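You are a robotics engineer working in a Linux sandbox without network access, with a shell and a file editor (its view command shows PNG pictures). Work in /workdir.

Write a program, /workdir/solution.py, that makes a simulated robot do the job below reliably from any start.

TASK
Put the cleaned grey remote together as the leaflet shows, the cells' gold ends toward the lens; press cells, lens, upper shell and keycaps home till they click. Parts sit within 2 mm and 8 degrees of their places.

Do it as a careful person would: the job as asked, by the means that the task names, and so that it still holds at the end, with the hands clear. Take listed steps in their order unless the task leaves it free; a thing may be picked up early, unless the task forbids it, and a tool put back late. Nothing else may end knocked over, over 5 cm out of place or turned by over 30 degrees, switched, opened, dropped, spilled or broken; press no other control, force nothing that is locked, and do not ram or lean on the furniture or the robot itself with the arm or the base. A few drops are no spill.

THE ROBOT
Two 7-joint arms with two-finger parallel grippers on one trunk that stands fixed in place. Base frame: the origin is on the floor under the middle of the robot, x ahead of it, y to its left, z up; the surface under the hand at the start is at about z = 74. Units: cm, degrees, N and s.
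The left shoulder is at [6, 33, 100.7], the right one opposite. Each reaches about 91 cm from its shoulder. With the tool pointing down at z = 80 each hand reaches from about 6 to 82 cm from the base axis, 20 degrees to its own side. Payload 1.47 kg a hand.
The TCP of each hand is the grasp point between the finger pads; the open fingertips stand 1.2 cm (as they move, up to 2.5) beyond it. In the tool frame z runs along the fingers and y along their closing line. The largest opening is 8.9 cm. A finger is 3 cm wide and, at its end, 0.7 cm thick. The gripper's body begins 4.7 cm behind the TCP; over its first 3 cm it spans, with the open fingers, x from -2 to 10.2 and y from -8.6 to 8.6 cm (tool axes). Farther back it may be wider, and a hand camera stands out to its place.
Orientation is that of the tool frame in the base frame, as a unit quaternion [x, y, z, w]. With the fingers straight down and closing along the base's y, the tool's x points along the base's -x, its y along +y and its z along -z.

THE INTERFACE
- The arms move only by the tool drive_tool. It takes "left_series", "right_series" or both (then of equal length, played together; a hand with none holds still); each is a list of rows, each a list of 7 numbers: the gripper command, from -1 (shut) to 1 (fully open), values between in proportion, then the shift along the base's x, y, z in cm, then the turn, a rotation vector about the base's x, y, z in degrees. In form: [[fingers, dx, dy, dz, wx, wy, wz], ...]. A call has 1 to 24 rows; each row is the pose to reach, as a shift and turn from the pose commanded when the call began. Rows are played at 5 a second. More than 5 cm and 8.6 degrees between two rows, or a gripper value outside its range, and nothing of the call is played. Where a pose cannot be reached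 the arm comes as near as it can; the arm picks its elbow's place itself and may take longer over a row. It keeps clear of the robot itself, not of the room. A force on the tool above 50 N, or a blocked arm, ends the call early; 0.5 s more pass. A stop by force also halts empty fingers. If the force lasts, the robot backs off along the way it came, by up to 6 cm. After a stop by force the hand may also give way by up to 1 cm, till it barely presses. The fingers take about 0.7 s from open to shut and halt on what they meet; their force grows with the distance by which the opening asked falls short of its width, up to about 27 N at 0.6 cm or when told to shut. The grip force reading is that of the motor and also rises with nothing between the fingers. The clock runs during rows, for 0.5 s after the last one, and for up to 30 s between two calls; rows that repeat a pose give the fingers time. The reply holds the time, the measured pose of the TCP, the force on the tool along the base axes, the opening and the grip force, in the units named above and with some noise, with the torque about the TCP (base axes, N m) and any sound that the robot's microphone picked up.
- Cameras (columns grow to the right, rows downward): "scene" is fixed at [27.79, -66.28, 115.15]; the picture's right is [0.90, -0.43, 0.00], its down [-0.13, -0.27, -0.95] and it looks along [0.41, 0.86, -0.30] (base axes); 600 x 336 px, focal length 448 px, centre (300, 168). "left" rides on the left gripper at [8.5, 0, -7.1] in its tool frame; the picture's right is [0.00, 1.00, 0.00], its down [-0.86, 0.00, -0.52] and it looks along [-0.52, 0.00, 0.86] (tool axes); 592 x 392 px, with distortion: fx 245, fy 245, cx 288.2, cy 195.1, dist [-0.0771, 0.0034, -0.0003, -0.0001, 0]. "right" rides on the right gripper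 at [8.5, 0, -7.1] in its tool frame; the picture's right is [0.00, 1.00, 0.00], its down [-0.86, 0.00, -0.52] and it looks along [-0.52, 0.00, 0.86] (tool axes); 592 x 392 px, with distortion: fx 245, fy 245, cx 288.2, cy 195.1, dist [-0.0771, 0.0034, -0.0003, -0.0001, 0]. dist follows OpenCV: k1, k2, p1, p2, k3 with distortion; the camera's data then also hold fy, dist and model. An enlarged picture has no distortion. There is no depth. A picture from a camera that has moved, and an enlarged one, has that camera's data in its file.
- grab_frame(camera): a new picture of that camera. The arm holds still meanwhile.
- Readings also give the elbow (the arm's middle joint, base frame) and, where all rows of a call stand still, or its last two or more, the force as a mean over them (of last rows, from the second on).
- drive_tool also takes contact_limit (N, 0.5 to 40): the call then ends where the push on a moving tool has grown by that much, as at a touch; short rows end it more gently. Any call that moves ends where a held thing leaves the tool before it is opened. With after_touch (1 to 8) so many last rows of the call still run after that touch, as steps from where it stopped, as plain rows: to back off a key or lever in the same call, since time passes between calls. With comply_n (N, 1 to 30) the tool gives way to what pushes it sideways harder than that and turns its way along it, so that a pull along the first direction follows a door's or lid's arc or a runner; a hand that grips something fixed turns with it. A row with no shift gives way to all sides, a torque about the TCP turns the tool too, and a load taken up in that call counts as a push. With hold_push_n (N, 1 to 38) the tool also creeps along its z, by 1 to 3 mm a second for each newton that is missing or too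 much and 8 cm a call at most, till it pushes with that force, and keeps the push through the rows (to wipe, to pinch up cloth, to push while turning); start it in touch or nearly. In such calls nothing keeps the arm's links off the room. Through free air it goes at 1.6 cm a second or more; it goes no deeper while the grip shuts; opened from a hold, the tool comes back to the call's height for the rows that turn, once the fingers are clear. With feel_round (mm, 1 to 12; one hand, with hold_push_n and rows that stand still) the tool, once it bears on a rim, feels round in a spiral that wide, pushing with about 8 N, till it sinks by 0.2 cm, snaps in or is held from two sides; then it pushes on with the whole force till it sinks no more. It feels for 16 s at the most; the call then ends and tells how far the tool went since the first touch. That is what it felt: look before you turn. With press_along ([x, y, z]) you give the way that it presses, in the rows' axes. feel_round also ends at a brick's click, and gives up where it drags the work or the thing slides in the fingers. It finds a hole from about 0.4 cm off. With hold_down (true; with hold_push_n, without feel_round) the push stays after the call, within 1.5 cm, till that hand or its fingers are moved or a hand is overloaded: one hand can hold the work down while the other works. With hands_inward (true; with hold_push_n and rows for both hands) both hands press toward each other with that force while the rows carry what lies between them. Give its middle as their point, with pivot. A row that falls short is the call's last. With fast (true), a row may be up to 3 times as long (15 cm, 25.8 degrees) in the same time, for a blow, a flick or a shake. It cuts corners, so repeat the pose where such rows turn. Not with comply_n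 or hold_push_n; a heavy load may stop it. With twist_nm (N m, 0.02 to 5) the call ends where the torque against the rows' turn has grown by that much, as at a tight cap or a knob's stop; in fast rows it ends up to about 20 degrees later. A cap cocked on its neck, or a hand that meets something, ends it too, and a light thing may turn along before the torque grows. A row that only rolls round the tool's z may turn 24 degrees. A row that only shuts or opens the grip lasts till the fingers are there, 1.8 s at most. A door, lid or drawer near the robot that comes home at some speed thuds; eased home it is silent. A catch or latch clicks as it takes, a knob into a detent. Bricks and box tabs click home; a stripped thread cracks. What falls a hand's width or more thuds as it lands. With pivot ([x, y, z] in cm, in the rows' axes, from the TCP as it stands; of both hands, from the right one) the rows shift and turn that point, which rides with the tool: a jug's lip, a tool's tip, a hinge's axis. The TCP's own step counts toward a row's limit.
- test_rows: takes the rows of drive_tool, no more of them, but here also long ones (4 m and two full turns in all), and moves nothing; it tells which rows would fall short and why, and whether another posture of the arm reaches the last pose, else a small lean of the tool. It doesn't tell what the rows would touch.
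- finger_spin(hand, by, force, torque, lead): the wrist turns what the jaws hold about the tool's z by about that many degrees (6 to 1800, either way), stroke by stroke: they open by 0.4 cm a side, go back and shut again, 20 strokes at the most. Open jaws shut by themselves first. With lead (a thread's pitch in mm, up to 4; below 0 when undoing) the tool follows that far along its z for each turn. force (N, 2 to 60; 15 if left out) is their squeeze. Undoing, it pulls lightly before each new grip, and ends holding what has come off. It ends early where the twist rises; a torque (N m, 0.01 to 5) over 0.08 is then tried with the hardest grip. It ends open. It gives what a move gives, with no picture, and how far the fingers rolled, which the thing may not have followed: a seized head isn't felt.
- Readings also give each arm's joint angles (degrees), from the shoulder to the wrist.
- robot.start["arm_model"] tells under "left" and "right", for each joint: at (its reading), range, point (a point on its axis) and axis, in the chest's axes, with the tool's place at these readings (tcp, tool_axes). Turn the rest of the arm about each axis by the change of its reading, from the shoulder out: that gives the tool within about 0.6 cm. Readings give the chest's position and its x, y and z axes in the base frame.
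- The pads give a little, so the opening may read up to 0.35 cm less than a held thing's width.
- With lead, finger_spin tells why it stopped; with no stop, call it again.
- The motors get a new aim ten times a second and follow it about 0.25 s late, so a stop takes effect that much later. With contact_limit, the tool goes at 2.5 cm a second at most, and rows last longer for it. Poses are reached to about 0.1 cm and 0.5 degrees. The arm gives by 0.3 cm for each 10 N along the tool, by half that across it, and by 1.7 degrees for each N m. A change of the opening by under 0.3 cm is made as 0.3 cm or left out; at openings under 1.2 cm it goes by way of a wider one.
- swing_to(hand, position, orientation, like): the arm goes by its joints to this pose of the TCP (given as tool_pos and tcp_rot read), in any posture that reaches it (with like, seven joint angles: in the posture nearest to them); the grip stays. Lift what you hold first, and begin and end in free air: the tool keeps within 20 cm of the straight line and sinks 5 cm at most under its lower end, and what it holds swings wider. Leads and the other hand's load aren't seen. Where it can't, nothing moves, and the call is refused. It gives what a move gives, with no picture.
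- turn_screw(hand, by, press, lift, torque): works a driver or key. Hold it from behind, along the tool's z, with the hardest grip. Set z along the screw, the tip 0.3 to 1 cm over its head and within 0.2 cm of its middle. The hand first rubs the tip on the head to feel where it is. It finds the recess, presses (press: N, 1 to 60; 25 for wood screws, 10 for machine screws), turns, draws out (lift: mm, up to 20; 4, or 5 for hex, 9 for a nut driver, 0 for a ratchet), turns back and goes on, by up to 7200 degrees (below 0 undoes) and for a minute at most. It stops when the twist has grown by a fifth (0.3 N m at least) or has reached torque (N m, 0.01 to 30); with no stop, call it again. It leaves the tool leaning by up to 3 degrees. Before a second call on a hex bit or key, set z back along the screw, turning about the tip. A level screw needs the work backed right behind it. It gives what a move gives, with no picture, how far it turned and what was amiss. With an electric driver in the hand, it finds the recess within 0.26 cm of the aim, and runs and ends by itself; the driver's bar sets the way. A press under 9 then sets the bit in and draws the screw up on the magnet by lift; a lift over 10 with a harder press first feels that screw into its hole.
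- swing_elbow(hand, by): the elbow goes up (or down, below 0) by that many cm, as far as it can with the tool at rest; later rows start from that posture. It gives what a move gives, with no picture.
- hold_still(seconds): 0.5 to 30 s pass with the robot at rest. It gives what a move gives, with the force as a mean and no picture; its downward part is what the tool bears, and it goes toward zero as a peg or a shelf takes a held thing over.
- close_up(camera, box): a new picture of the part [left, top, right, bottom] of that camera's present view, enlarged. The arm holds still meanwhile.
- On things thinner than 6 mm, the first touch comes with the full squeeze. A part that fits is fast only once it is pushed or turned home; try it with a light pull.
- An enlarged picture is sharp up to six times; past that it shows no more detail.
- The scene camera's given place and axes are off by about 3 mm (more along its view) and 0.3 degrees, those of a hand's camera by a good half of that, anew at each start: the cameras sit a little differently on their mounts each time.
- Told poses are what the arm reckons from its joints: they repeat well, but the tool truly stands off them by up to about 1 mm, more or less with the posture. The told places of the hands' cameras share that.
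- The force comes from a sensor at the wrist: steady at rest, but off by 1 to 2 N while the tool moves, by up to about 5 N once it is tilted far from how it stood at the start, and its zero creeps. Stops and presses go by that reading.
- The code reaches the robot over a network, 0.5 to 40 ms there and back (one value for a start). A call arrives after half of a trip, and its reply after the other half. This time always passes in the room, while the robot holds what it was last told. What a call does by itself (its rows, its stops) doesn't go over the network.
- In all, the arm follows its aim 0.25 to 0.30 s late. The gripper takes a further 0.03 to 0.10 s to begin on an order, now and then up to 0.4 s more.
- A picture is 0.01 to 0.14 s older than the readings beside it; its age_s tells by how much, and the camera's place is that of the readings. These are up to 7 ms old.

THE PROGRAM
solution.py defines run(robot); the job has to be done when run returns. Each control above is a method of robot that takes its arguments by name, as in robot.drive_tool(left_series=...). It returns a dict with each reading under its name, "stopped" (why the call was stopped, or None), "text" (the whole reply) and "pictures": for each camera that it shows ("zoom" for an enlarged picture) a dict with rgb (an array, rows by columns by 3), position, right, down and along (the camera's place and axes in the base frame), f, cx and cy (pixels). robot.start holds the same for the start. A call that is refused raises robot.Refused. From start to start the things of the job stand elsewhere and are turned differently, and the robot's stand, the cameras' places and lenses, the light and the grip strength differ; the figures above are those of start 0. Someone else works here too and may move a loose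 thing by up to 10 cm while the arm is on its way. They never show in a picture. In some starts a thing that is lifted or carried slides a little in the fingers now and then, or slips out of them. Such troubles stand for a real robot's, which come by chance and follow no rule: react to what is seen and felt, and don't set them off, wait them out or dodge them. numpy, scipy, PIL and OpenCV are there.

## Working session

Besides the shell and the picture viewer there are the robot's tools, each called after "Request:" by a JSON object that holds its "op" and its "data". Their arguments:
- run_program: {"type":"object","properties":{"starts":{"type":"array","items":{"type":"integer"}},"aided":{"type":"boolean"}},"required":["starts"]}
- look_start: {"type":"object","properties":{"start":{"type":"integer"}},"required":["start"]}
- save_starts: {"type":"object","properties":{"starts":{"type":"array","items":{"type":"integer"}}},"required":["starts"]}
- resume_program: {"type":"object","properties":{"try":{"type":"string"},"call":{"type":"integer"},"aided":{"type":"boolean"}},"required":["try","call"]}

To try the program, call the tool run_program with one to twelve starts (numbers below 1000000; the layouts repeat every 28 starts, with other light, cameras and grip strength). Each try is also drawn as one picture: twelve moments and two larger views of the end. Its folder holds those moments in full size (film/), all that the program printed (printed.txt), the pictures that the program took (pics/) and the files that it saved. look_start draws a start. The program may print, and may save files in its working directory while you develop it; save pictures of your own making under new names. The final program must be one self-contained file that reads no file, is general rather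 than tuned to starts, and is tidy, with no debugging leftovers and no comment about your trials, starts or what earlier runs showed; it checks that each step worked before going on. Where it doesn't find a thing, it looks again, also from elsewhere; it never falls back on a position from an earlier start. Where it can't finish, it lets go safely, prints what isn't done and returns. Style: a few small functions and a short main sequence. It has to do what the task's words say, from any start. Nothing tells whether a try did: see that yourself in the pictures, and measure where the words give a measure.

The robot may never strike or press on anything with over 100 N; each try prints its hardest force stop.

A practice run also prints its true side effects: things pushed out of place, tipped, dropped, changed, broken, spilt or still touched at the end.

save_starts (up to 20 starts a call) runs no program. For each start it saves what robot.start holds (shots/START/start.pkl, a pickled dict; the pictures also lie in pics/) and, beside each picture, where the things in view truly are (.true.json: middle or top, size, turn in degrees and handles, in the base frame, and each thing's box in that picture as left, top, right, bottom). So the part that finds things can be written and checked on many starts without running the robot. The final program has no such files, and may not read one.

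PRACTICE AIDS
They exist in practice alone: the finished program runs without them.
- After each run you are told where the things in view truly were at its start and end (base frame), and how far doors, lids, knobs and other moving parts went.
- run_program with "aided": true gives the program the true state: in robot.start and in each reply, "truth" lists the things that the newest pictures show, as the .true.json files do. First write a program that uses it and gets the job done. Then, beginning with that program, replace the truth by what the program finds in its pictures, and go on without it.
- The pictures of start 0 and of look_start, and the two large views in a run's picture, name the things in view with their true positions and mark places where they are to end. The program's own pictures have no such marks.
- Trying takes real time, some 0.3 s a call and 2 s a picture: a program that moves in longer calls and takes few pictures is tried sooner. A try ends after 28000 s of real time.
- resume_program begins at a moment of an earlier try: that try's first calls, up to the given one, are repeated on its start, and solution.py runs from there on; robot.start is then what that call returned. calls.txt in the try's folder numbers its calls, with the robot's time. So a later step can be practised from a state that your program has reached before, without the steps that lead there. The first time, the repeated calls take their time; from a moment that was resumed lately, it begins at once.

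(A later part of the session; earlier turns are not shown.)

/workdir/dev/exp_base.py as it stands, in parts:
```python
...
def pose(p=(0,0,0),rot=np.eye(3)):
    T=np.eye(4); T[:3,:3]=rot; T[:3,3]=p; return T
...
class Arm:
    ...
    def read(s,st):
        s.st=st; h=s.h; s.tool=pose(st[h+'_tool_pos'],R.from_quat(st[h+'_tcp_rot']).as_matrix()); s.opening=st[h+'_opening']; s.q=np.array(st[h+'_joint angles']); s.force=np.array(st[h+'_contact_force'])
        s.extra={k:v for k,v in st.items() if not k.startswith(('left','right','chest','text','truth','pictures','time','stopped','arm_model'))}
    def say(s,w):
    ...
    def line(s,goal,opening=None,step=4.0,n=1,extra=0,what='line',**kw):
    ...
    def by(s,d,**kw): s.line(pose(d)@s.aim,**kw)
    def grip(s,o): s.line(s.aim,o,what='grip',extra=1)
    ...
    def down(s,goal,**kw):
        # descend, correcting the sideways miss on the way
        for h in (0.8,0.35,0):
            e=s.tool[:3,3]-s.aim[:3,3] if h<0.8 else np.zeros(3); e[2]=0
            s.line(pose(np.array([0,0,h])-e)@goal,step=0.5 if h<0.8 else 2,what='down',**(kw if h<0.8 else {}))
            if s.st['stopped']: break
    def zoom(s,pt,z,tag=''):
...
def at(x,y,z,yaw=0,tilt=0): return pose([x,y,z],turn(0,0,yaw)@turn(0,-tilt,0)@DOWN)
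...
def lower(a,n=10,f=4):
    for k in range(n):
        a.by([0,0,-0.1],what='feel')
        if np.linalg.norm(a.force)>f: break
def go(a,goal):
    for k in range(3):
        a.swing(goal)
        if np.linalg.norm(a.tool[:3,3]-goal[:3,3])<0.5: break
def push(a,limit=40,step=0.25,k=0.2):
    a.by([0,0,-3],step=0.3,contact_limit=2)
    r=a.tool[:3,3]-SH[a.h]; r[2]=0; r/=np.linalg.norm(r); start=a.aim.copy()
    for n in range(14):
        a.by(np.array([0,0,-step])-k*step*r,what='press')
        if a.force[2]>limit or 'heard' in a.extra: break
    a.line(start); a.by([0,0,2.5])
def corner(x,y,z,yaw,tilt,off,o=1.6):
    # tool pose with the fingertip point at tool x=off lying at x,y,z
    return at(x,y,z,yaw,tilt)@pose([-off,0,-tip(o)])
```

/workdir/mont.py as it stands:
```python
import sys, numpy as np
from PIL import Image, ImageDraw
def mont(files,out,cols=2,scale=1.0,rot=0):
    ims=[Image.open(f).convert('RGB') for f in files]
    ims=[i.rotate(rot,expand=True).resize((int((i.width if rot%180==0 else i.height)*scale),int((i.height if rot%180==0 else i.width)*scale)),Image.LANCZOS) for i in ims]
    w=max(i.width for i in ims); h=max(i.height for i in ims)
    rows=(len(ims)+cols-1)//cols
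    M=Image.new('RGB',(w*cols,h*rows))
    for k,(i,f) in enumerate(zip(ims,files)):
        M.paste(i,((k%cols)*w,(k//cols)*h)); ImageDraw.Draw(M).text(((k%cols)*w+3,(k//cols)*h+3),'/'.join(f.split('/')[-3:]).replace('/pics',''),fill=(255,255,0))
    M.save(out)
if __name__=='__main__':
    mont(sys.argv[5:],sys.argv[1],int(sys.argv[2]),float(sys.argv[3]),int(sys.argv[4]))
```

View /tmp/a.png

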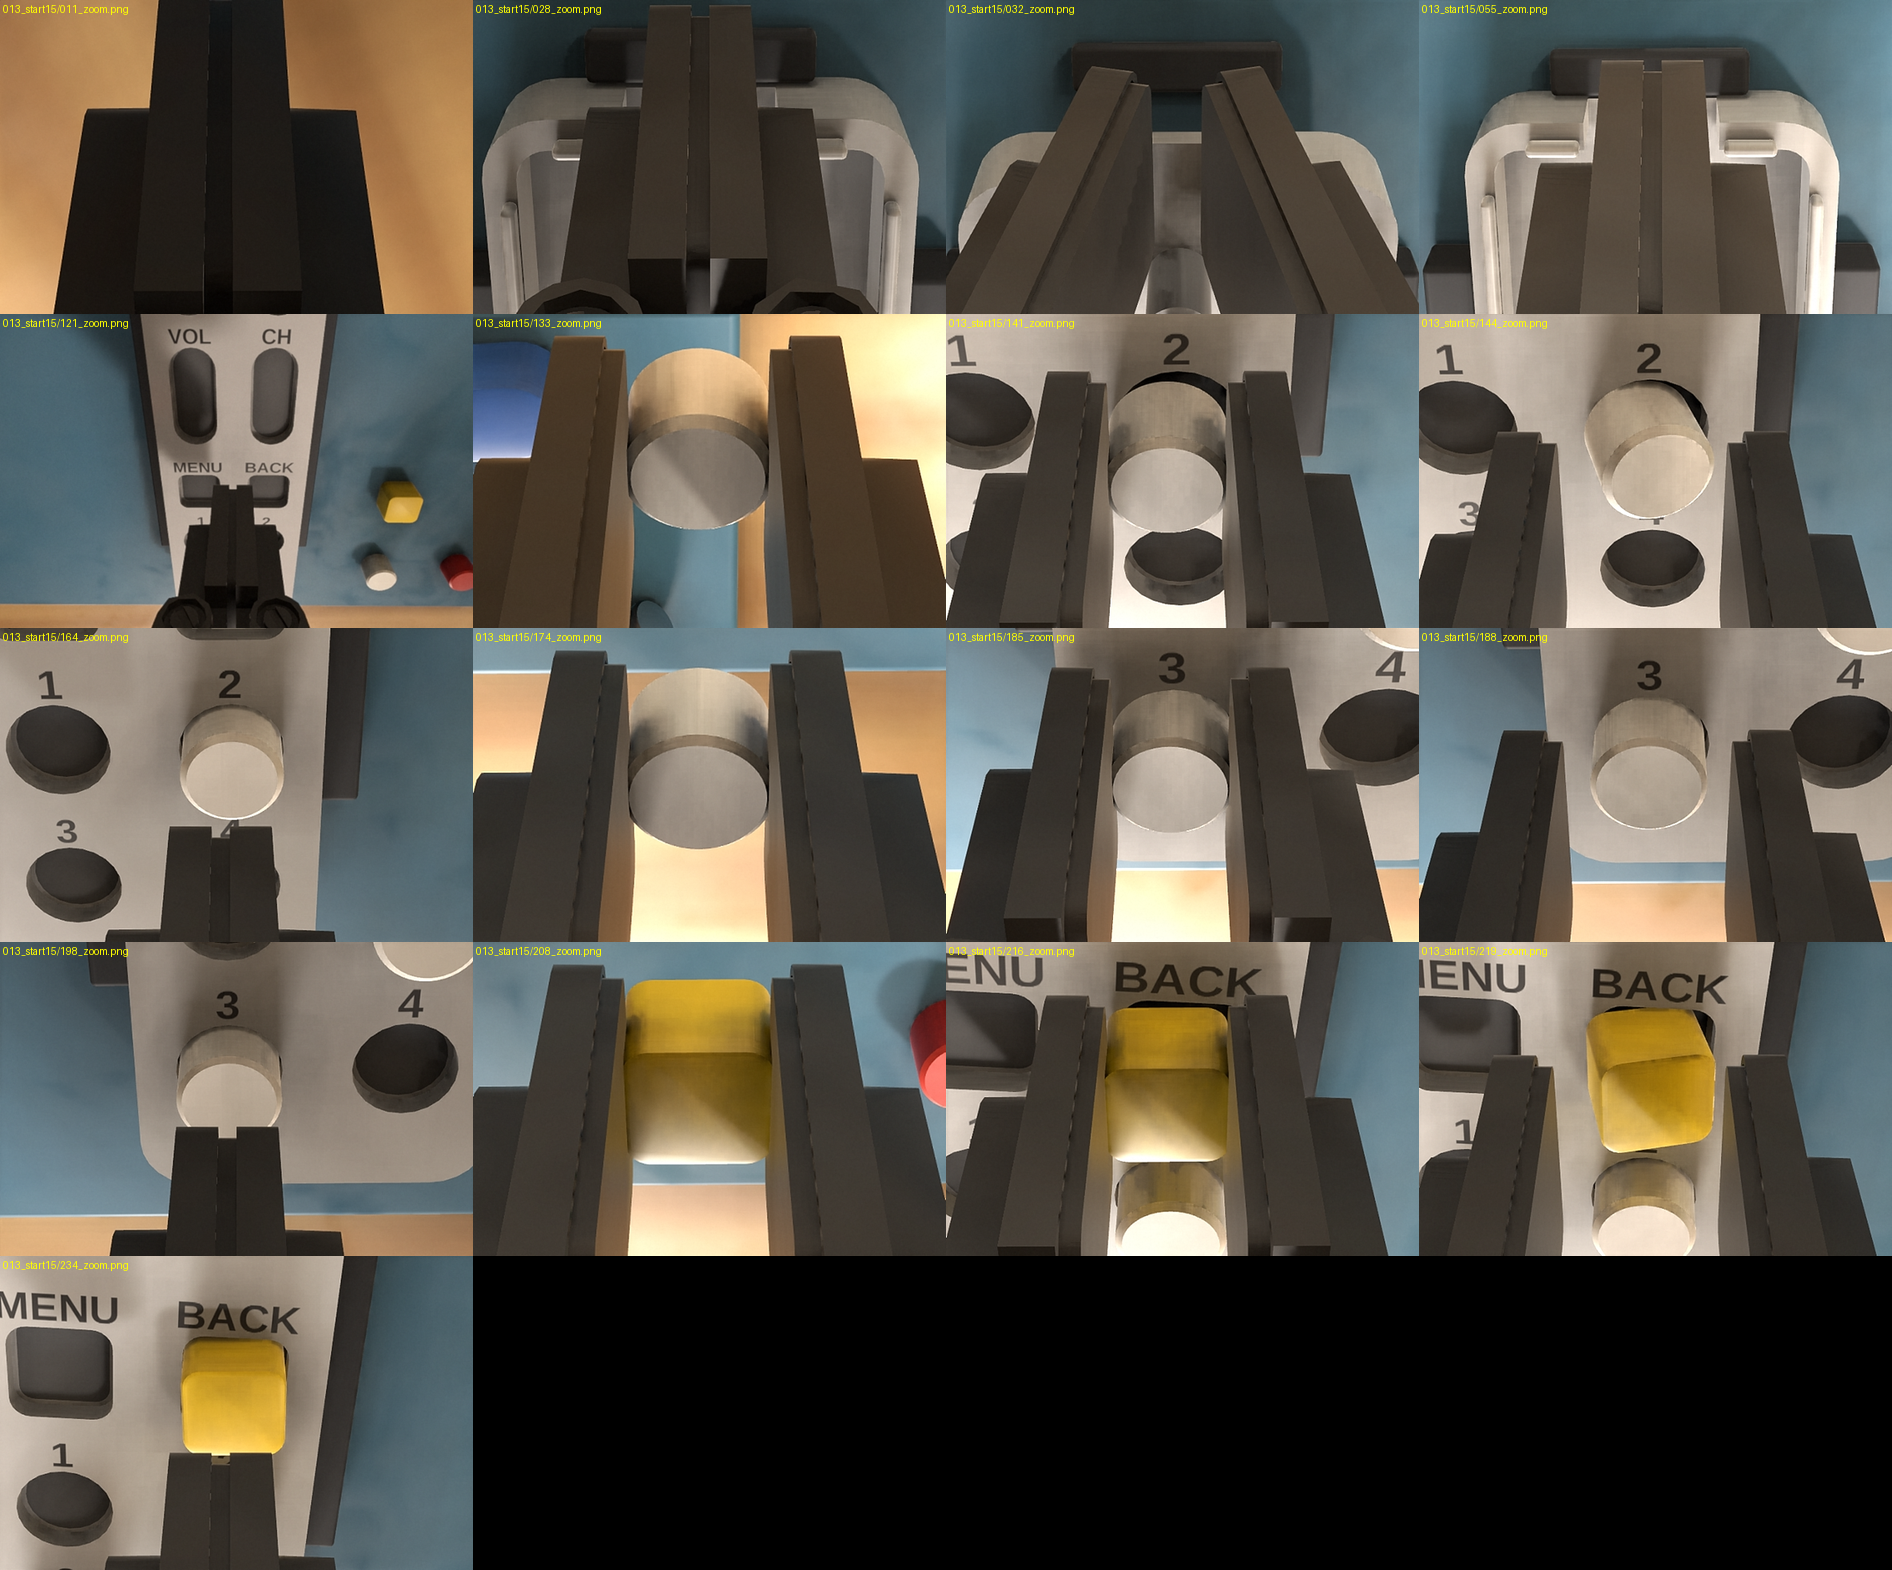

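```bash
cd /workdir; sed -i "s/'stopped','arm_model'/'stop','arm_model'/" dev/exp_base.py; cat dev/kin.py dev/exp_base.py > solution.py; cat >> solution.py <<'EOF'
def run(robot):
    L,a=Arm(robot,'left'),Arm(robot,'right')
    T={t['name']:t for t in robot.start['truth']}; x,y,_=T['dark red lens']['centre']; yaw=(T['dark red lens']['yaw'])%180-90
    X,Y,_=T['upper remote shell']['centre']; Y-=9.8
    Z=74.9; up=pose([0,0,6])
    dx,dy,tilt={52.8:(8.5,0,0),71.1:(8.55,0.08,0),58.1:(8.4,-0.14,0),53.4:(8.5,0.03,14)}[x]
    off=-0.7 if tilt else 0
    go(L,at(42,42,100))
    g=corner(x,y,Z+0.45,yaw,tilt,off,2); go(a,up@g); a.grip(2.8); a.down(g); a.grip(0); a.by([0,0,6]); a.zoom(a.tool[:3,3]-[0,0,2.3],6,'lens held')
    g=corner(X+dx,Y+dy,Z+1.8,0,tilt,off,2); go(a,up@g); a.down(g); lower(a,f=2); p=np.array([X+8.4,Y,76]); a.zoom(p,5,'lens down')
    a.grip(2.5); a.by([0,0,2.5]); a.zoom(p,5,'lens let go'); a.grip(0)
    a.line(corner(X+8.45,Y,Z+3,0,tilt,-1.2 if tilt else -0.6,0)); push(a); a.by([-2,0,2]); a.zoom(p,5,'lens pressed')
EOF
```

```text
(no output)
```

Request:
{"op": "run_program", "data": {"starts": [16,22,26,27], "aided": true}}

```text
start 16: the program ran to its end; ended at 42 s after 43 calls; force stops 0; side effects: none; picture: runs/014_start16/film.png
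truly, at the start (base frame, cm): green circuit board middle [62.0, 13.0, 75.7], turned -90.0 degrees; cream key mat middle [62.0, 21.0, 75.7], turned -90.0 degrees; black and gold cell middle [57.7, -33.2, 75.4], turned -143.0 degrees; black and gold cell middle [70.2, -12.3, 75.4], turned -46.0 degrees; dark red lens middle [52.8, -35.9, 75.3], turned 153.0 degrees; upper remote shell middle [62.0, 4.8, 75.6], turned -90.0 degrees; round red keycap middle [54.0, -17.5, 75.5], turned -90.0 degrees; round black keycap middle [59.0, -21.5, 75.5], turned -90.0 degrees; long blue keycap middle [71.8, -17.4, 75.5], turned -117.0 degrees; long green keycap middle [73.3, -29.4, 75.5], turned 82.0 degrees; square orange keycap middle [54.0, -26.0, 75.5], turned -90.0 degrees; square yellow keycap middle [59.0, -13.0, 75.5], turned -90.0 degrees; round white keycap middle [54.0, -13.0, 75.5], turned -90.0 degrees; round white keycap middle [63.2, -17.0, 75.5], turned -90.0 degrees; round white keycap middle [59.5, -26.0, 75.5], turned -90.0 degrees; round white keycap middle [66.0, -34.3, 75.5], turned -157.0 degrees
truly, at the end (base frame, cm): green circuit board middle [62.0, 13.0, 75.7], turned -90.0 degrees; cream key mat middle [62.0, 21.0, 75.7], turned -90.0 degrees; black and gold cell middle [57.7, -33.2, 75.4], turned -143.0 degrees; black and gold cell middle [70.2, -12.3, 75.4], turned -46.0 degrees; dark red lens middle [70.4, -5.0, 75.6], turned 90.0 degrees; upper remote shell middle [62.0, 4.8, 75.6], turned -90.0 degrees; round red keycap middle [54.0, -17.5, 75.5], turned -90.0 degrees; round black keycap middle [59.0, -21.5, 75.5], turned -90.0 degrees; long blue keycap middle [71.8, -17.4, 75.5], turned -117.0 degrees; long green keycap middle [73.3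, -29.4, 75.5], turned 82.0 degrees; square orange keycap middle [54.0, -26.0, 75.5], turned -90.0 degrees; square yellow keycap middle [59.0, -13.0, 75.5], turned -90.0 degrees; round white keycap middle [54.0, -13.0, 75.5], turned -90.0 degrees; round white keycap middle [63.2, -17.0, 75.5], turned -90.0 degrees; round white keycap middle [59.5, -26.0, 75.5], turned -90.0 degrees; round white keycap middle [66.0, -34.3, 75.5], turned -157.0 degrees
 27.8  
  21.6 r feel       [70.51 -4.98 78.88] err [0.01 0.   0.18] F [-1.  -0.7  3.3] o 1.99 27.7  
      zoom 1 lens down dark red lens [70.6, -5.0, 76.4] 90.0 0 [75.9, 76.8]
  22.8 r grip       [70.53 -4.98 78.88] err [0.03 0.   0.18] F [-0.3 -0.1  3.2] o 2.52 0.3  
  23.7 r line       [70.49 -5.   81.2 ] err [-0.01 -0.02  0.  ] F [0.4 0.2 0.6] o 2.48 0.1  
      zoom 2 lens let go dark red lens [70.6, -5.0, 75.8] 90.0 0 [75.3, 76.2]
  24.9 r grip       [70.48 -5.   81.22] err [-0.02 -0.02  0.02] F [ 0.1 -0.1 -0.1] o 0.0 22.3  
  25.8 r line       [71.01 -5.05 80.35] err [-0.04 -0.05  0.02] F [ 0.   0.  -0.1] o 0.0 22.7  
  28.0 r line       [71.   -5.01 78.52] err [-0.05 -0.01  0.  ] F [0.1 0.  0. ] o 0.0 22.5 stopped in row 8 (right hand): the force on the tool changed by as much as was asked; the  {'heard': 'snap'}
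  28.8 r press      [71.02 -5.   78.51] err [0.02 0.02 0.24] F [-0.5 -0.4  2.3] o 0.0 22.4  
  29.5 r press      [71.02 -5.   78.5 ] err [0.06 0.04 0.48] F [-1.  -0.1  5.3] o 0.0 22.0  
  30.3 r press      [71.02 -4.99 78.49] err [0.11 0.07 0.72] F [-1.2 -1.2  7.4] o 0.0 21.9  
  31.1 r press      [71.01 -4.99 78.49] err [0.14 0.09 0.97] F [-1.6 -0.9 10.3] o 0.0 22.1  
  31.8 r press      [71.02 -4.99 78.48] err [0.2  0.11 1.21] F [-3.2 -1.7 13.1] o 0.0 22.1  
  32.6 r press      [71.01 -5.   78.47] err [0.24 0.12 1.45] F [-2.3 -0.8 13.7] o 0.0 22.0  
  33.4 r press      [71.01 -5.   78.47] err [0.28 0.14 1.7 ] F [-3.4 -2.2 18.4] o 0.0 22.3  
  34.2 r press      [71.   -5.   78.47] err [0.32 0.16 1.95] F [-3.5 -1.9 20.3] o 0.0 22.1  
  34.9 r press      [71.03 -5.   78.45] err [0.39 0.18 2.18] F [-5.8 -2.8 24.1] o 0.0 22.0  
  35.7 r press      [71.02 -5.   78.45] err [0.43 0.2  2.43] F [-6.1 -2.3 26.2] o 0.0 21.8  
  36.5 r press      [71.02 -5.   78.44] err [0.48 0.22 2.67] F [-7.1 -3.9 29.7] o 0.0 22.5  
  37.2 r press      [71.02 -5.   78.44] err [0.52 0.24 2.92] F [-6.7 -3.2 32. ] o 0.0 22.2  
  38.0 r press      [71.02 -5.   78.44] err [0.57 0.26 3.17] F [-9.  -4.2 35.4] o 0.0 22.3  
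  38.8 r press      [71.01 -5.   78.43] err [0.6  0.28 3.41] F [-7.4 -4.  37.7] o 0.0 21.9  
  39.7 r line       [70.96 -5.04 78.55] err [-0.09 -0.04  0.03] F [ 0.3 -0.1 -0.2] o 0.0 21.9  
  40.6 r line       [70.97 -4.96 81.14] err [-0.08  0.04  0.12] F [ 0.1  0.  -0.1] o 0.0 22.3  
  41.5 r line       [68.99 -4.99 83.13] err [-0.06  0.01  0.11] F [0.2 0.1 0.3] o 0.0 22.9  
      zoom 3 lens pressed dark red lens [70.4, -5.0, 75.6] 90.0 0 [75.2, 76.1]

start 22: the program ran to its end; ended at 35 s after 32 calls; force stops 0; side effects: none; picture: runs/014_start22/film.png
truly, at the start (base frame, cm): green circuit board middle [62.0, 13.0, 75.7], turned -90.0 degrees; cream key mat middle [62.0, 21.0, 75.7], turned -90.0 degrees; black and gold cell middle [71.2, -25.6, 75.6], turned -84.0 degrees; black and gold cell middle [70.9, -22.7, 75.4], turned 103.0 degrees; dark red lens middle [71.1, -35.7, 75.3], turned 115.0 degrees; upper remote shell middle [62.0, 4.8, 75.6], turned -90.0 degrees; round red keycap middle [54.0, -17.5, 75.5], turned -90.0 degrees; round black keycap middle [59.0, -21.5, 75.5], turned -90.0 degrees; long blue keycap middle [68.0, -13.0, 75.5], turned -90.0 degrees; long green keycap middle [68.0, -18.6, 75.5], turned 38.0 degrees; square orange keycap middle [54.0, -26.0, 75.5], turned -90.0 degrees; square yellow keycap middle [59.0, -13.0, 75.5], turned -90.0 degrees; round white keycap middle [54.0, -13.0, 75.5], turned -90.0 degrees; round white keycap middle [63.2, -17.0, 75.5], turned -90.0 degrees; round white keycap middle [59.5, -26.0, 75.5], turned -90.0 degrees; round white keycap middle [58.4, -35.0, 75.5], turned 92.0 degrees
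truly, at the end (base frame, cm): green circuit board middle [62.0, 13.0, 75.7], turned -90.0 degrees; cream key mat middle [62.0, 21.0, 75.7], turned -90.0 degrees; black and gold cell middle [71.2, -25.6, 75.6], turned -84.0 degrees; black and gold cell middle [70.9, -22.7, 75.4], turned 103.0 degrees; dark red lens middle [70.4, -5.0, 75.6], turned 90.0 degrees; upper remote shell middle [62.0, 4.8, 75.6], turned -90.0 degrees; round red keycap middle [54.0, -17.5, 75.5], turned -90.0 degrees; round black keycap middle [59.0, -21.5, 75.5], turned -90.0 degrees; long blue keycap middle [68.0, -13.0, 75.5], turned -90.0 degrees; long green keycap middle [68.0, -18.6, 75.5], turned 39.0 degrees; square orange keycap middle [54.0, -26.0, 75.5], turned -90.0 degrees; square yellow keycap middle [59.0, -13.0, 75.5], turned -90.0 degrees; round white keycap middle [54.0, -13.0, 75.5], turned -90.0 degrees; round white keycap middle [63.2, -17.0, 75.5], turned -90.0 degrees; round white keycap middle [59.5, -26.0, 75.5], turned -90.0 degrees; round white keycap middle [58.4, -35.0, 75.5], turned 92.0 degrees
  [ 71.17 -35.72  77.88] err [ 0.02 -0.03  0.03] F [ 0.  -0.1  0.3] o 2.01 27.1  
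  12.3 r line       [ 71.16 -35.67  83.81] err [ 0.01  0.02 -0.04] F [-0.3 -0.1 -0.3] o 2.01 27.1  
      zoom 0 lens held dark red lens [71.1, -35.7, 81.3] 115.0 0 [80.8, 81.7]
  14.9 r swing      [70.52 -5.   85.14] err [-0.03 -0.08 -0.06] F [-0.1  0.   0. ] o 2.01 27.2  
  16.1 r down       [70.55 -5.01 80.06] err [ 0.   -0.09  0.06] F [0.  0.1 0. ] o 2.01 26.8  
  17.7 r down       [70.58 -4.9  79.55] err [ 0.03 -0.07  0.  ] F [ 0.1 -0.1  0.3] o 2.01 26.5  
  18.4 r down       [70.5  -4.85 79.25] err [-0.02  0.    0.05] F [ 0.  -0.1  0.3] o 2.01 26.9  
  19.1 r feel       [70.5  -4.86 79.09] err [-0.02 -0.01 -0.01] F [ 0.  -0.1  0.3] o 2.01 27.0  
  19.9 r feel       [70.51 -4.87 79.04] err [-0.01 -0.02  0.04] F [0.  0.  1.2] o 2.01 26.9  
  20.6 r feel       [70.52 -4.86 79.04] err [ 0.   -0.01  0.14] F [-0.6 -0.3  2.1] o 2.01 26.7  
      zoom 1 lens down dark red lens [70.5, -4.9, 76.5] 91.0 0 [76.1, 76.9]
  21.7 r grip       [70.53 -4.85 78.9 ] err [0.01 0.   0.  ] F [-0.1  0.   0.3] o 2.51 0.2  
  23.2 r line       [70.52 -4.87 81.36] err [ 0.   -0.02 -0.04] F [-0.2  0.4  0.3] o 2.51 0.1  
      zoom 2 lens let go dark red lens [70.4, -5.1, 75.8] 90.0 0 [75.3, 76.2]
  25.2 r grip       [70.53 -4.87 81.37] err [ 0.01 -0.02 -0.03] F [-0.1  0.2  0.3] o 0.0 21.4  
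  26.1 r line       [71.01 -5.01 80.33] err [-0.04 -0.01  0.  ] F [-0.1 -0.5  0.1] o 0.0 21.5  
  28.1 r line       [71.03 -5.   78.63] err [-0.02  0.    0.  ] F [-0.2  0.   0.8] o 0.0 20.5 stopped in row 8 (right hand): the force on the tool changed by as much as was asked; the  
  28.9 r press      [71.05 -4.99 78.62] err [0.05 0.03 0.24] F [-0.8 -0.2  3. ] o 0.0 21.0  
  29.6 r press      [71.03 -4.99 78.61] err [0.07 0.05 0.48] F [-0.4  0.1  6.5] o 0.0 21.1  
  30.3 r press      [71.05 -4.99 78.59] err [0.14 0.07 0.71] F [-1.2 -0.3  8.5] o 0.0 21.1  
  31.1 r press      [71.07 -4.99 78.54] err [0.2  0.09 0.91] F [-2.3 -1.2 12. ] o 0.0 20.6  
  31.8 r press      [71.01 -4.99 78.48] err [0.19 0.11 1.1 ] F [-3.4 -1.4 13.6] o 0.0 21.4  {'heard': 'snap'}
  32.5 r line       [70.99 -5.   78.52] err [-0.06  0.   -0.11] F [0.1 0.  0.3] o 0.0 21.4  
  33.4 r line       [71.04 -5.04 81.12] err [-0.01 -0.04 -0.01] F [-0.2 -0.4  0. ] o 0.0 21.6  
  34.9 r line       [69.   -5.   83.05] err [-0.05  0.   -0.08] F [ 0.  -0.1  0.1] o 0.0 21.8  
      zoom 3 lens pressed dark red lens [70.4, -5.0, 75.6] 90.0 0 [75.2, 76.1]

start 26: the program ran to its end; ended at 38 s after 39 calls; force stops 0; side effects: none; picture: runs/014_start26/film.png
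truly, at the start (base frame, cm): green circuit board middle [57.0, 23.0, 75.7], turned -90.0 degrees; cream key mat middle [57.0, 31.0, 75.7], turned -90.0 degrees; black and gold cell middle [64.4, -11.7, 75.4], turned -93.0 degrees; black and gold cell middle [63.2, -24.5, 75.4], turned -112.0 degrees; dark red lens middle [58.1, -24.2, 75.3], turned -39.0 degrees; upper remote shell middle [57.0, 14.8, 75.6], turned -90.0 degrees; round red keycap middle [49.0, -7.5, 75.5], turned -90.0 degrees; round black keycap middle [54.0, -11.5, 75.5], turned -90.0 degrees; long blue keycap middle [61.9, -7.0, 75.5], turned -165.0 degrees; long green keycap middle [68.4, 3.9, 75.5], turned -170.0 degrees; square orange keycap middle [49.0, -16.0, 75.5], turned -90.0 degrees; square yellow keycap middle [54.0, -3.0, 75.5], turned -90.0 degrees; round white keycap middle [49.0, -3.0, 75.5], turned -90.0 degrees; round white keycap middle [58.2, -7.0, 75.5], turned -90.0 degrees; round white keycap middle [54.5, -16.0, 75.5], turned -90.0 degrees; round white keycap middle [61.6, -17.1, 75.8], turned -22.0 degrees
truly, at the end (base frame, cm): green circuit board middle [57.0, 23.0, 75.7], turned -90.0 degrees; cream key mat middle [57.0, 31.0, 75.7], turned -90.0 degrees; black and gold cell middle [64.4, -11.7, 75.4], turned -93.0 degrees; black and gold cell middle [63.3, -24.5, 75.4], turned -112.0 degrees; dark red lens middle [64.6, 4.9, 75.6], turned -101.0 degrees; upper remote shell middle [57.0, 14.8, 75.6], turned -90.0 degrees; round red keycap middle [49.0, -7.5, 75.5], turned -90.0 degrees; round black keycap middle [54.0, -11.5, 75.5], turned -90.0 degrees; long blue keycap middle [61.9, -7.0, 75.5], turned -165.0 degrees; long green keycap middle [68.6, 3.9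, 75.5], turned -171.0 degrees; square orange keycap middle [49.0, -16.0, 75.5], turned -90.0 degrees; square yellow keycap middle [54.0, -3.0, 75.5], turned -90.0 degrees; round white keycap middle [49.0, -3.0, 75.5], turned -90.0 degrees; round white keycap middle [58.2, -7.0, 75.5], turned -90.0 degrees; round white keycap middle [54.5, -16.0, 75.5], turned -90.0 degrees; round white keycap middle [61.6, -17.1, 75.8], turned -22.0 degrees
o 2.0 28.1  
  18.2 r feel       [65.43  4.92 79.34] err [0.06 0.05 0.24] F [0.  0.6 2.5] o 2.0 27.9  
      zoom 1 lens down dark red lens [65.4, 4.9, 76.8] -90.0 0 [76.3, 77.2]
  19.4 r grip       [65.39  4.89 79.08] err [ 0.02  0.02 -0.02] F [-0.4  0.1 -0.1] o 2.49 0.1  
  20.2 r line       [65.39  4.88 81.67] err [0.02 0.01 0.07] F [-0.3 -0.4  0.4] o 2.49 0.0  
      zoom 2 lens let go dark red lens [64.7, 4.9, 75.6] -100.0 90 [75.2, 76.0]
  21.4 r grip       [65.35  4.9  81.62] err [-0.02  0.03  0.02] F [-0.2 -0.1  0.1] o 0.0 22.4  
  22.4 r line       [66.02  5.01 80.32] err [-0.03  0.01 -0.01] F [-0.3 -0.3  0. ] o 0.0 22.4  
  24.4 r line       [66.03  5.04 78.63] err [-0.02  0.04  0.  ] F [-0.3  0.3  0.3] o 0.0 22.1 stopped in row 7 (right hand): the force on the tool changed by as much as was asked; the  
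  25.1 r press      [66.    5.02 78.61] err [-0.01  0.05  0.23] F [-0.9  0.5  2.7] o 0.0 22.4  
  25.9 r press      [66.06  5.03 78.62] err [0.09 0.08 0.49] F [-1.1  0.   5.7] o 0.0 21.8  
  26.7 r press      [66.04  5.03 78.61] err [0.12 0.11 0.73] F [-1.4 -0.4  8. ] o 0.0 21.8  
  27.4 r press      [66.07  5.03 78.6 ] err [0.19 0.14 0.97] F [-3.5 -1.8 11.7] o 0.0 22.1  
  28.2 r press      [66.06  5.03 78.59] err [0.22 0.16 1.21] F [-4.  -1.6 14.2] o 0.0 22.2  
  29.0 r press      [66.06  5.03 78.59] err [0.26 0.19 1.46] F [-6.1 -2.8 17. ] o 0.0 22.1  
  29.7 r press      [66.06  5.03 78.58] err [0.31 0.22 1.7 ] F [-6.4 -2.5 19.7] o 0.0 22.3  
  30.5 r press      [66.07  5.04 78.44] err [0.36 0.25 1.81] F [-2.9 -1.6 20.5] o 0.0 22.4  
  31.3 r press      [66.09  5.03 78.42] err [0.42 0.27 2.04] F [-1.6 -0.9 21.9] o 0.0 21.8  
  32.0 r press      [66.09  5.03 78.42] err [0.46 0.3  2.29] F [-3.8 -2.5 25.8] o 0.0 22.4  
  32.8 r press      [66.09  5.02 78.42] err [0.5  0.31 2.54] F [-3.4 -1.7 27.9] o 0.0 22.1  
  33.6 r press      [66.09  5.02 78.41] err [0.55 0.34 2.78] F [-5.5 -3.2 31.6] o 0.0 21.9  
  34.4 r press      [66.08  5.02 78.41] err [0.58 0.37 3.03] F [-4.2 -2.9 33.4] o 0.0 22.3  
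  35.1 r press      [66.09  5.02 78.41] err [0.63 0.39 3.28] F [-5.9 -4.  37. ] o 0.0 21.9  
  35.9 r line       [66.02  4.92 78.59] err [-0.03 -0.08 -0.04] F [-0.5  0.   0.1] o 0.0 22.6  
  36.8 r line       [66.12  4.94 81.17] err [ 0.07 -0.06  0.04] F [-0.4  0.   0.5] o 0.0 22.5  
  38.4 r line       [64.09  4.95 82.98] err [ 0.04 -0.05 -0.15] F [-0.3 -0.2 -0.1] o 0.0 22.3  
      zoom 3 lens pressed dark red lens [64.6, 4.9, 75.6] -101.0 90 [75.2, 76.0]

start 27: the program ran to its end; ended at 35 s after 32 calls; force stops 0; side effects: none; picture: runs/014_start27/film.png
truly, at the start (base frame, cm): green circuit board middle [62.0, 23.0, 75.7], turned -90.0 degrees; cream key mat middle [62.0, 31.0, 75.7], turned -90.0 degrees; black and gold cell middle [72.0, -16.7, 75.4], turned 61.0 degrees; black and gold cell middle [74.9, -22.9, 75.1], turned -72.0 degrees; dark red lens middle [53.4, -25.5, 75.3], turned 49.0 degrees; upper remote shell middle [62.0, 14.8, 75.6], turned -90.0 degrees; round red keycap middle [54.0, -7.5, 75.5], turned -90.0 degrees; round black keycap middle [59.0, -11.5, 75.5], turned -90.0 degrees; long blue keycap middle [67.3, -6.4, 75.5], turned 166.0 degrees; long green keycap middle [72.6, -3.7, 75.5], turned -178.0 degrees; square orange keycap middle [54.0, -16.0, 75.5], turned -90.0 degrees; square yellow keycap middle [59.0, -3.0, 75.5], turned -90.0 degrees; round white keycap middle [54.0, -3.0, 75.5], turned -90.0 degrees; round white keycap middle [63.2, -7.0, 75.5], turned -90.0 degrees; round white keycap middle [59.5, -16.0, 75.5], turned -90.0 degrees; round white keycap middle [63.4, -21.1, 75.5], turned 136.0 degrees
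truly, at the end (base frame, cm): green circuit board middle [62.0, 23.0, 75.7], turned -90.0 degrees; cream key mat middle [62.0, 31.0, 75.7], turned -90.0 degrees; black and gold cell middle [72.0, -16.7, 75.4], turned 62.0 degrees; black and gold cell middle [74.9, -22.9, 75.1], turned -71.0 degrees; dark red lens middle [70.4, 5.0, 75.6], turned 89.0 degrees; upper remote shell middle [62.0, 14.8, 75.6], turned -90.0 degrees; round red keycap middle [54.0, -7.5, 75.5], turned -90.0 degrees; round black keycap middle [59.0, -11.5, 75.5], turned -90.0 degrees; long blue keycap middle [67.3, -6.4, 75.5], turned 166.0 degrees; long green keycap middle [72.6, -3.7, 75.5], turned -178.0 degrees; square orange keycap middle [54.0, -16.0, 75.5], turned -90.0 degrees; square yellow keycap middle [59.0, -3.0, 75.5], turned -90.0 degrees; round white keycap middle [54.0, -3.0, 75.5], turned -90.0 degrees; round white keycap middle [63.2, -7.0, 75.5], turned -90.0 degrees; round white keycap middle [59.5, -16.0, 75.5], turned -90.0 degrees; round white keycap middle [63.4, -21.1, 75.5], turned 136.0 degrees
  [ 53.48 -25.56  77.93] err [ 0.02 -0.05 -0.01] F [-0.1  0.1  0.3] o 1.99 26.1  
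  14.7 r line       [ 53.42 -25.52  83.99] err [-0.04 -0.01  0.05] F [ 0.3 -0.3 -0.4] o 1.99 26.5  
      zoom 0 lens held dark red lens [53.4, -25.5, 81.4] 49.0 0 [81.0, 81.8]
  17.0 r swing      [70.55  5.05 85.23] err [-0.02  0.02 -0.06] F [-0.2 -0.6 -0.3] o 1.99 25.6  
  18.1 r down       [70.59  5.05 80.19] err [0.02 0.02 0.1 ] F [-0.2  0.1  0.5] o 1.99 26.1  
  18.8 r down       [70.54  4.97 79.53] err [-0.02 -0.04 -0.11] F [-0.5 -0.1 -0.6] o 1.99 25.8  
  19.6 r down       [70.59  5.07 79.31] err [-0.   -0.    0.02] F [-0.1  0.1  0.2] o 1.99 25.4  
  20.3 r feel       [70.6   5.05 79.19] err [ 0.01 -0.02 -0.  ] F [-0.1  0.3 -0.3] o 1.99 26.1  
  21.0 r feel       [70.59  5.05 79.1 ] err [-0.   -0.02  0.01] F [ 0.   0.4 -0.1] o 1.99 26.3  
  21.8 r feel       [70.6   5.05 79.08] err [ 0.01 -0.02  0.09] F [-0.4 -0.2  1.3] o 1.99 26.0  
  22.5 r feel       [70.62  5.06 79.08] err [ 0.03 -0.01  0.19] F [-0.9 -0.7  2.8] o 1.99 26.1  
      zoom 1 lens down dark red lens [70.5, 5.1, 76.5] 90.0 0 [76.0, 76.9]
  23.6 r grip       [70.6   5.13 79.04] err [0.01 0.06 0.15] F [-0.9  0.4  2.8] o 2.52 0.5  
  24.5 r line       [70.62  5.08 81.39] err [ 0.03  0.01 -0.  ] F [ 0.8 -0.2  0.1] o 2.52 0.0  
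      zoom 2 lens let go dark red lens [70.4, 5.0, 75.8] 90.0 0 [75.3, 76.2]
  25.9 r grip       [70.62  5.08 81.44] err [0.03 0.01 0.05] F [-0.7 -0.2 -0.2] o 0.0 20.6  
  26.8 r line       [70.99  4.99 80.48] err [-0.04 -0.01 -0.06] F [-0.3 -0.2 -0.1] o 0.0 20.5  
  28.7 r line       [71.01  4.99 78.95] err [-0.02 -0.01  0.  ] F [-0.1 -0.3  0.4] o 0.0 19.7 stopped in row 7 (right hand): the force on the tool changed by as much as was asked; the  
  29.5 r press      [71.03  5.   78.93] err [0.05 0.03 0.23] F [-0.6  0.3  3.1] o 0.0 20.0  
  30.2 r press      [71.01  5.   78.91] err [0.07 0.05 0.46] F [0.1 0.1 5.4] o 0.0 19.9  
  30.9 r press      [70.97  5.01 78.85] err [0.07 0.09 0.65] F [-0.4 -0.3  6.9] o 0.0 20.2  
  31.6 r press      [71.02  5.01 78.8 ] err [0.17 0.11 0.85] F [-1.3  0.4  9. ] o 0.0 19.9  {'heard': 'snap'}
  32.4 r line       [70.99  5.01 78.86] err [-0.04  0.01 -0.09] F [-0.3  0.3  0. ] o 0.0 20.0  
  33.9 r line       [71.05  4.97 81.41] err [ 0.02 -0.03 -0.04] F [ 0.  -0.2 -0.1] o 0.0 20.3  
  34.8 r line       [69.02  5.03 83.49] err [-0.01  0.03  0.04] F [-0.4  0.7  0.8] o 0.0 20.8  
      zoom 3 lens pressed dark red lens [70.4, 5.0, 75.6] 89.0 0 [75.2, 76.1]
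```

```bash
cd /workdir; for r in runs/01[4-7]*; do echo $r; cut -c1-150 $r/printed.txt | tail -n +12 | grep -v -e swing -e ' down  ' -e line -e grip; done; python mont.py /tmp/a.png 4 0.8 0 runs/01[4-7]*/pics/*_zoom.png
```

```text
runs/014_start16
  18.5 r feel       [70.47 -4.98 79.09] err [-0.03  0.   -0.01] F [ 0.1 -0.2  0. ] o 1.99 27.8  
  19.3 r feel       [70.49 -4.99 78.93] err [-0.01 -0.01 -0.07] F [ 0.2  0.  -0.1] o 1.99 27.5  
  20.0 r feel       [70.5  -4.98 78.89] err [ 0.    0.   -0.01] F [0.2 0.2 0.3] o 1.99 27.7  
  20.8 r feel       [70.51 -4.98 78.88] err [0.01 0.   0.08] F [-0.4 -0.3  1.7] o 1.99 27.8  
  21.6 r feel       [70.51 -4.98 78.88] err [0.01 0.   0.18] F [-1.  -0.7  3.3] o 1.99 27.7  
      zoom 1 lens down dark red lens [70.6, -5.0, 76.4] 90.0 0 [75.9, 76.8]
      zoom 2 lens let go dark red lens [70.6, -5.0, 75.8] 90.0 0 [75.3, 76.2]
  28.8 r press      [71.02 -5.   78.51] err [0.02 0.02 0.24] F [-0.5 -0.4  2.3] o 0.0 22.4  
  29.5 r press      [71.02 -5.   78.5 ] err [0.06 0.04 0.48] F [-1.  -0.1  5.3] o 0.0 22.0  
  30.3 r press      [71.02 -4.99 78.49] err [0.11 0.07 0.72] F [-1.2 -1.2  7.4] o 0.0 21.9  
  31.1 r press      [71.01 -4.99 78.49] err [0.14 0.09 0.97] F [-1.6 -0.9 10.3] o 0.0 22.1  
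  31.8 r press      [71.02 -4.99 78.48] err [0.2  0.11 1.21] F [-3.2 -1.7 13.1] o 0.0 22.1  
  32.6 r press      [71.01 -5.   78.47] err [0.24 0.12 1.45] F [-2.3 -0.8 13.7] o 0.0 22.0  
  33.4 r press      [71.01 -5.   78.47] err [0.28 0.14 1.7 ] F [-3.4 -2.2 18.4] o 0.0 22.3  
  34.2 r press      [71.   -5.   78.47] err [0.32 0.16 1.95] F [-3.5 -1.9 20.3] o 0.0 22.1  
  34.9 r press      [71.03 -5.   78.45] err [0.39 0.18 2.18] F [-5.8 -2.8 24.1] o 0.0 22.0  
  35.7 r press      [71.02 -5.   78.45] err [0.43 0.2  2.43] F [-6.1 -2.3 26.2] o 0.0 21.8  
  36.5 r press      [71.02 -5.   78.44] err [0.48 0.22 2.67] F [-7.1 -3.9 29.7] o 0.0 22.5  
  37.2 r press      [71.02 -5.   78.44] err [0.52 0.24 2.92] F [-6.7 -3.2 32. ] o 0.0 22.2  
  38.0 r press      [71.02 -5.   78.44] err [0.57 0.26 3.17] F [-9.  -4.2 35.4] o 0.0 22.3  
  38.8 r press      [71.01 -5.   78.43] err [0.6  0.28 3.41] F [-7.4 -4.  37.7] o 0.0 21.9  
      zoom 3 lens pressed dark red lens [70.4, -5.0, 75.6] 90.0 0 [75.2, 76.1]
runs/014_start22
  19.1 r feel       [70.5  -4.86 79.09] err [-0.02 -0.01 -0.01] F [ 0.  -0.1  0.3] o 2.01 27.0  
  19.9 r feel       [70.51 -4.87 79.04] err [-0.01 -0.02  0.04] F [0.  0.  1.2] o 2.01 26.9  
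  20.6 r feel       [70.52 -4.86 79.04] err [ 0.   -0.01  0.14] F [-0.6 -0.3  2.1] o 2.01 26.7  
      zoom 1 lens down dark red lens [70.5, -4.9, 76.5] 91.0 0 [76.1, 76.9]
      zoom 2 lens let go dark red lens [70.4, -5.1, 75.8] 90.0 0 [75.3, 76.2]
  28.9 r press      [71.05 -4.99 78.62] err [0.05 0.03 0.24] F [-0.8 -0.2  3. ] o 0.0 21.0  
  29.6 r press      [71.03 -4.99 78.61] err [0.07 0.05 0.48] F [-0.4  0.1  6.5] o 0.0 21.1  
  30.3 r press      [71.05 -4.99 78.59] err [0.14 0.07 0.71] F [-1.2 -0.3  8.5] o 0.0 21.1  
  31.1 r press      [71.07 -4.99 78.54] err [0.2  0.09 0.91] F [-2.3 -1.2 12. ] o 0.0 20.6  
  31.8 r press      [71.01 -4.99 78.48] err [0.19 0.11 1.1 ] F [-3.4 -1.4 13.6] o 0.0 21.4  {'heard': 'snap'}
      zoom 3 lens pressed dark red lens [70.4, -5.0, 75.6] 90.0 0 [75.2, 76.1]
runs/014_start26
  18.2 r feel       [65.43  4.92 79.34] err [0.06 0.05 0.24] F [0.  0.6 2.5] o 2.0 27.9  
      zoom 1 lens down dark red lens [65.4, 4.9, 76.8] -90.0 0 [76.3, 77.2]
      zoom 2 lens let go dark red lens [64.7, 4.9, 75.6] -100.0 90 [75.2, 76.0]
  25.1 r press      [66.    5.02 78.61] err [-0.01  0.05  0.23] F [-0.9  0.5  2.7] o 0.0 22.4  
  25.9 r press      [66.06  5.03 78.62] err [0.09 0.08 0.49] F [-1.1  0.   5.7] o 0.0 21.8  
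  26.7 r press      [66.04  5.03 78.61] err [0.12 0.11 0.73] F [-1.4 -0.4  8. ] o 0.0 21.8  
  27.4 r press      [66.07  5.03 78.6 ] err [0.19 0.14 0.97] F [-3.5 -1.8 11.7] o 0.0 22.1  
  28.2 r press      [66.06  5.03 78.59] err [0.22 0.16 1.21] F [-4.  -1.6 14.2] o 0.0 22.2  
  29.0 r press      [66.06  5.03 78.59] err [0.26 0.19 1.46] F [-6.1 -2.8 17. ] o 0.0 22.1  
  29.7 r press      [66.06  5.03 78.58] err [0.31 0.22 1.7 ] F [-6.4 -2.5 19.7] o 0.0 22.3  
  30.5 r press      [66.07  5.04 78.44] err [0.36 0.25 1.81] F [-2.9 -1.6 20.5] o 0.0 22.4  
  31.3 r press      [66.09  5.03 78.42] err [0.42 0.27 2.04] F [-1.6 -0.9 21.9] o 0.0 21.8  
  32.0 r press      [66.09  5.03 78.42] err [0.46 0.3  2.29] F [-3.8 -2.5 25.8] o 0.0 22.4  
  32.8 r press      [66.09  5.02 78.42] err [0.5  0.31 2.54] F [-3.4 -1.7 27.9] o 0.0 22.1  
  33.6 r press      [66.09  5.02 78.41] err [0.55 0.34 2.78] F [-5.5 -3.2 31.6] o 0.0 21.9  
  34.4 r press      [66.08  5.02 78.41] err [0.58 0.37 3.03] F [-4.2 -2.9 33.4] o 0.0 22.3  
  35.1 r press      [66.09  5.02 78.41] err [0.63 0.39 3.28] F [-5.9 -4.  37. ] o 0.0 21.9  
      zoom 3 lens pressed dark red lens [64.6, 4.9, 75.6] -101.0 90 [75.2, 76.0]
runs/014_start27
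  20.3 r feel       [70.6   5.05 79.19] err [ 0.01 -0.02 -0.  ] F [-0.1  0.3 -0.3] o 1.99 26.1  
  21.0 r feel       [70.59  5.05 79.1 ] err [-0.   -0.02  0.01] F [ 0.   0.4 -0.1] o 1.99 26.3  
  21.8 r feel       [70.6   5.05 79.08] err [ 0.01 -0.02  0.09] F [-0.4 -0.2  1.3] o 1.99 26.0  
  22.5 r feel       [70.62  5.06 79.08] err [ 0.03 -0.01  0.19] F [-0.9 -0.7  2.8] o 1.99 26.1  
      zoom 1 lens down dark red lens [70.5, 5.1, 76.5] 90.0 0 [76.0, 76.9]
      zoom 2 lens let go dark red lens [70.4, 5.0, 75.8] 90.0 0 [75.3, 76.2]
  29.5 r press      [71.03  5.   78.93] err [0.05 0.03 0.23] F [-0.6  0.3  3.1] o 0.0 20.0  
  30.2 r press      [71.01  5.   78.91] err [0.07 0.05 0.46] F [0.1 0.1 5.4] o 0.0 19.9  
  30.9 r press      [70.97  5.01 78.85] err [0.07 0.09 0.65] F [-0.4 -0.3  6.9] o 0.0 20.2  
  31.6 r press      [71.02  5.01 78.8 ] err [0.17 0.11 0.85] F [-1.3  0.4  9. ] o 0.0 19.9  {'heard': 'snap'}
      zoom 3 lens pressed dark red lens [70.4, 5.0, 75.6] 89.0 0 [75.2, 76.1]
```

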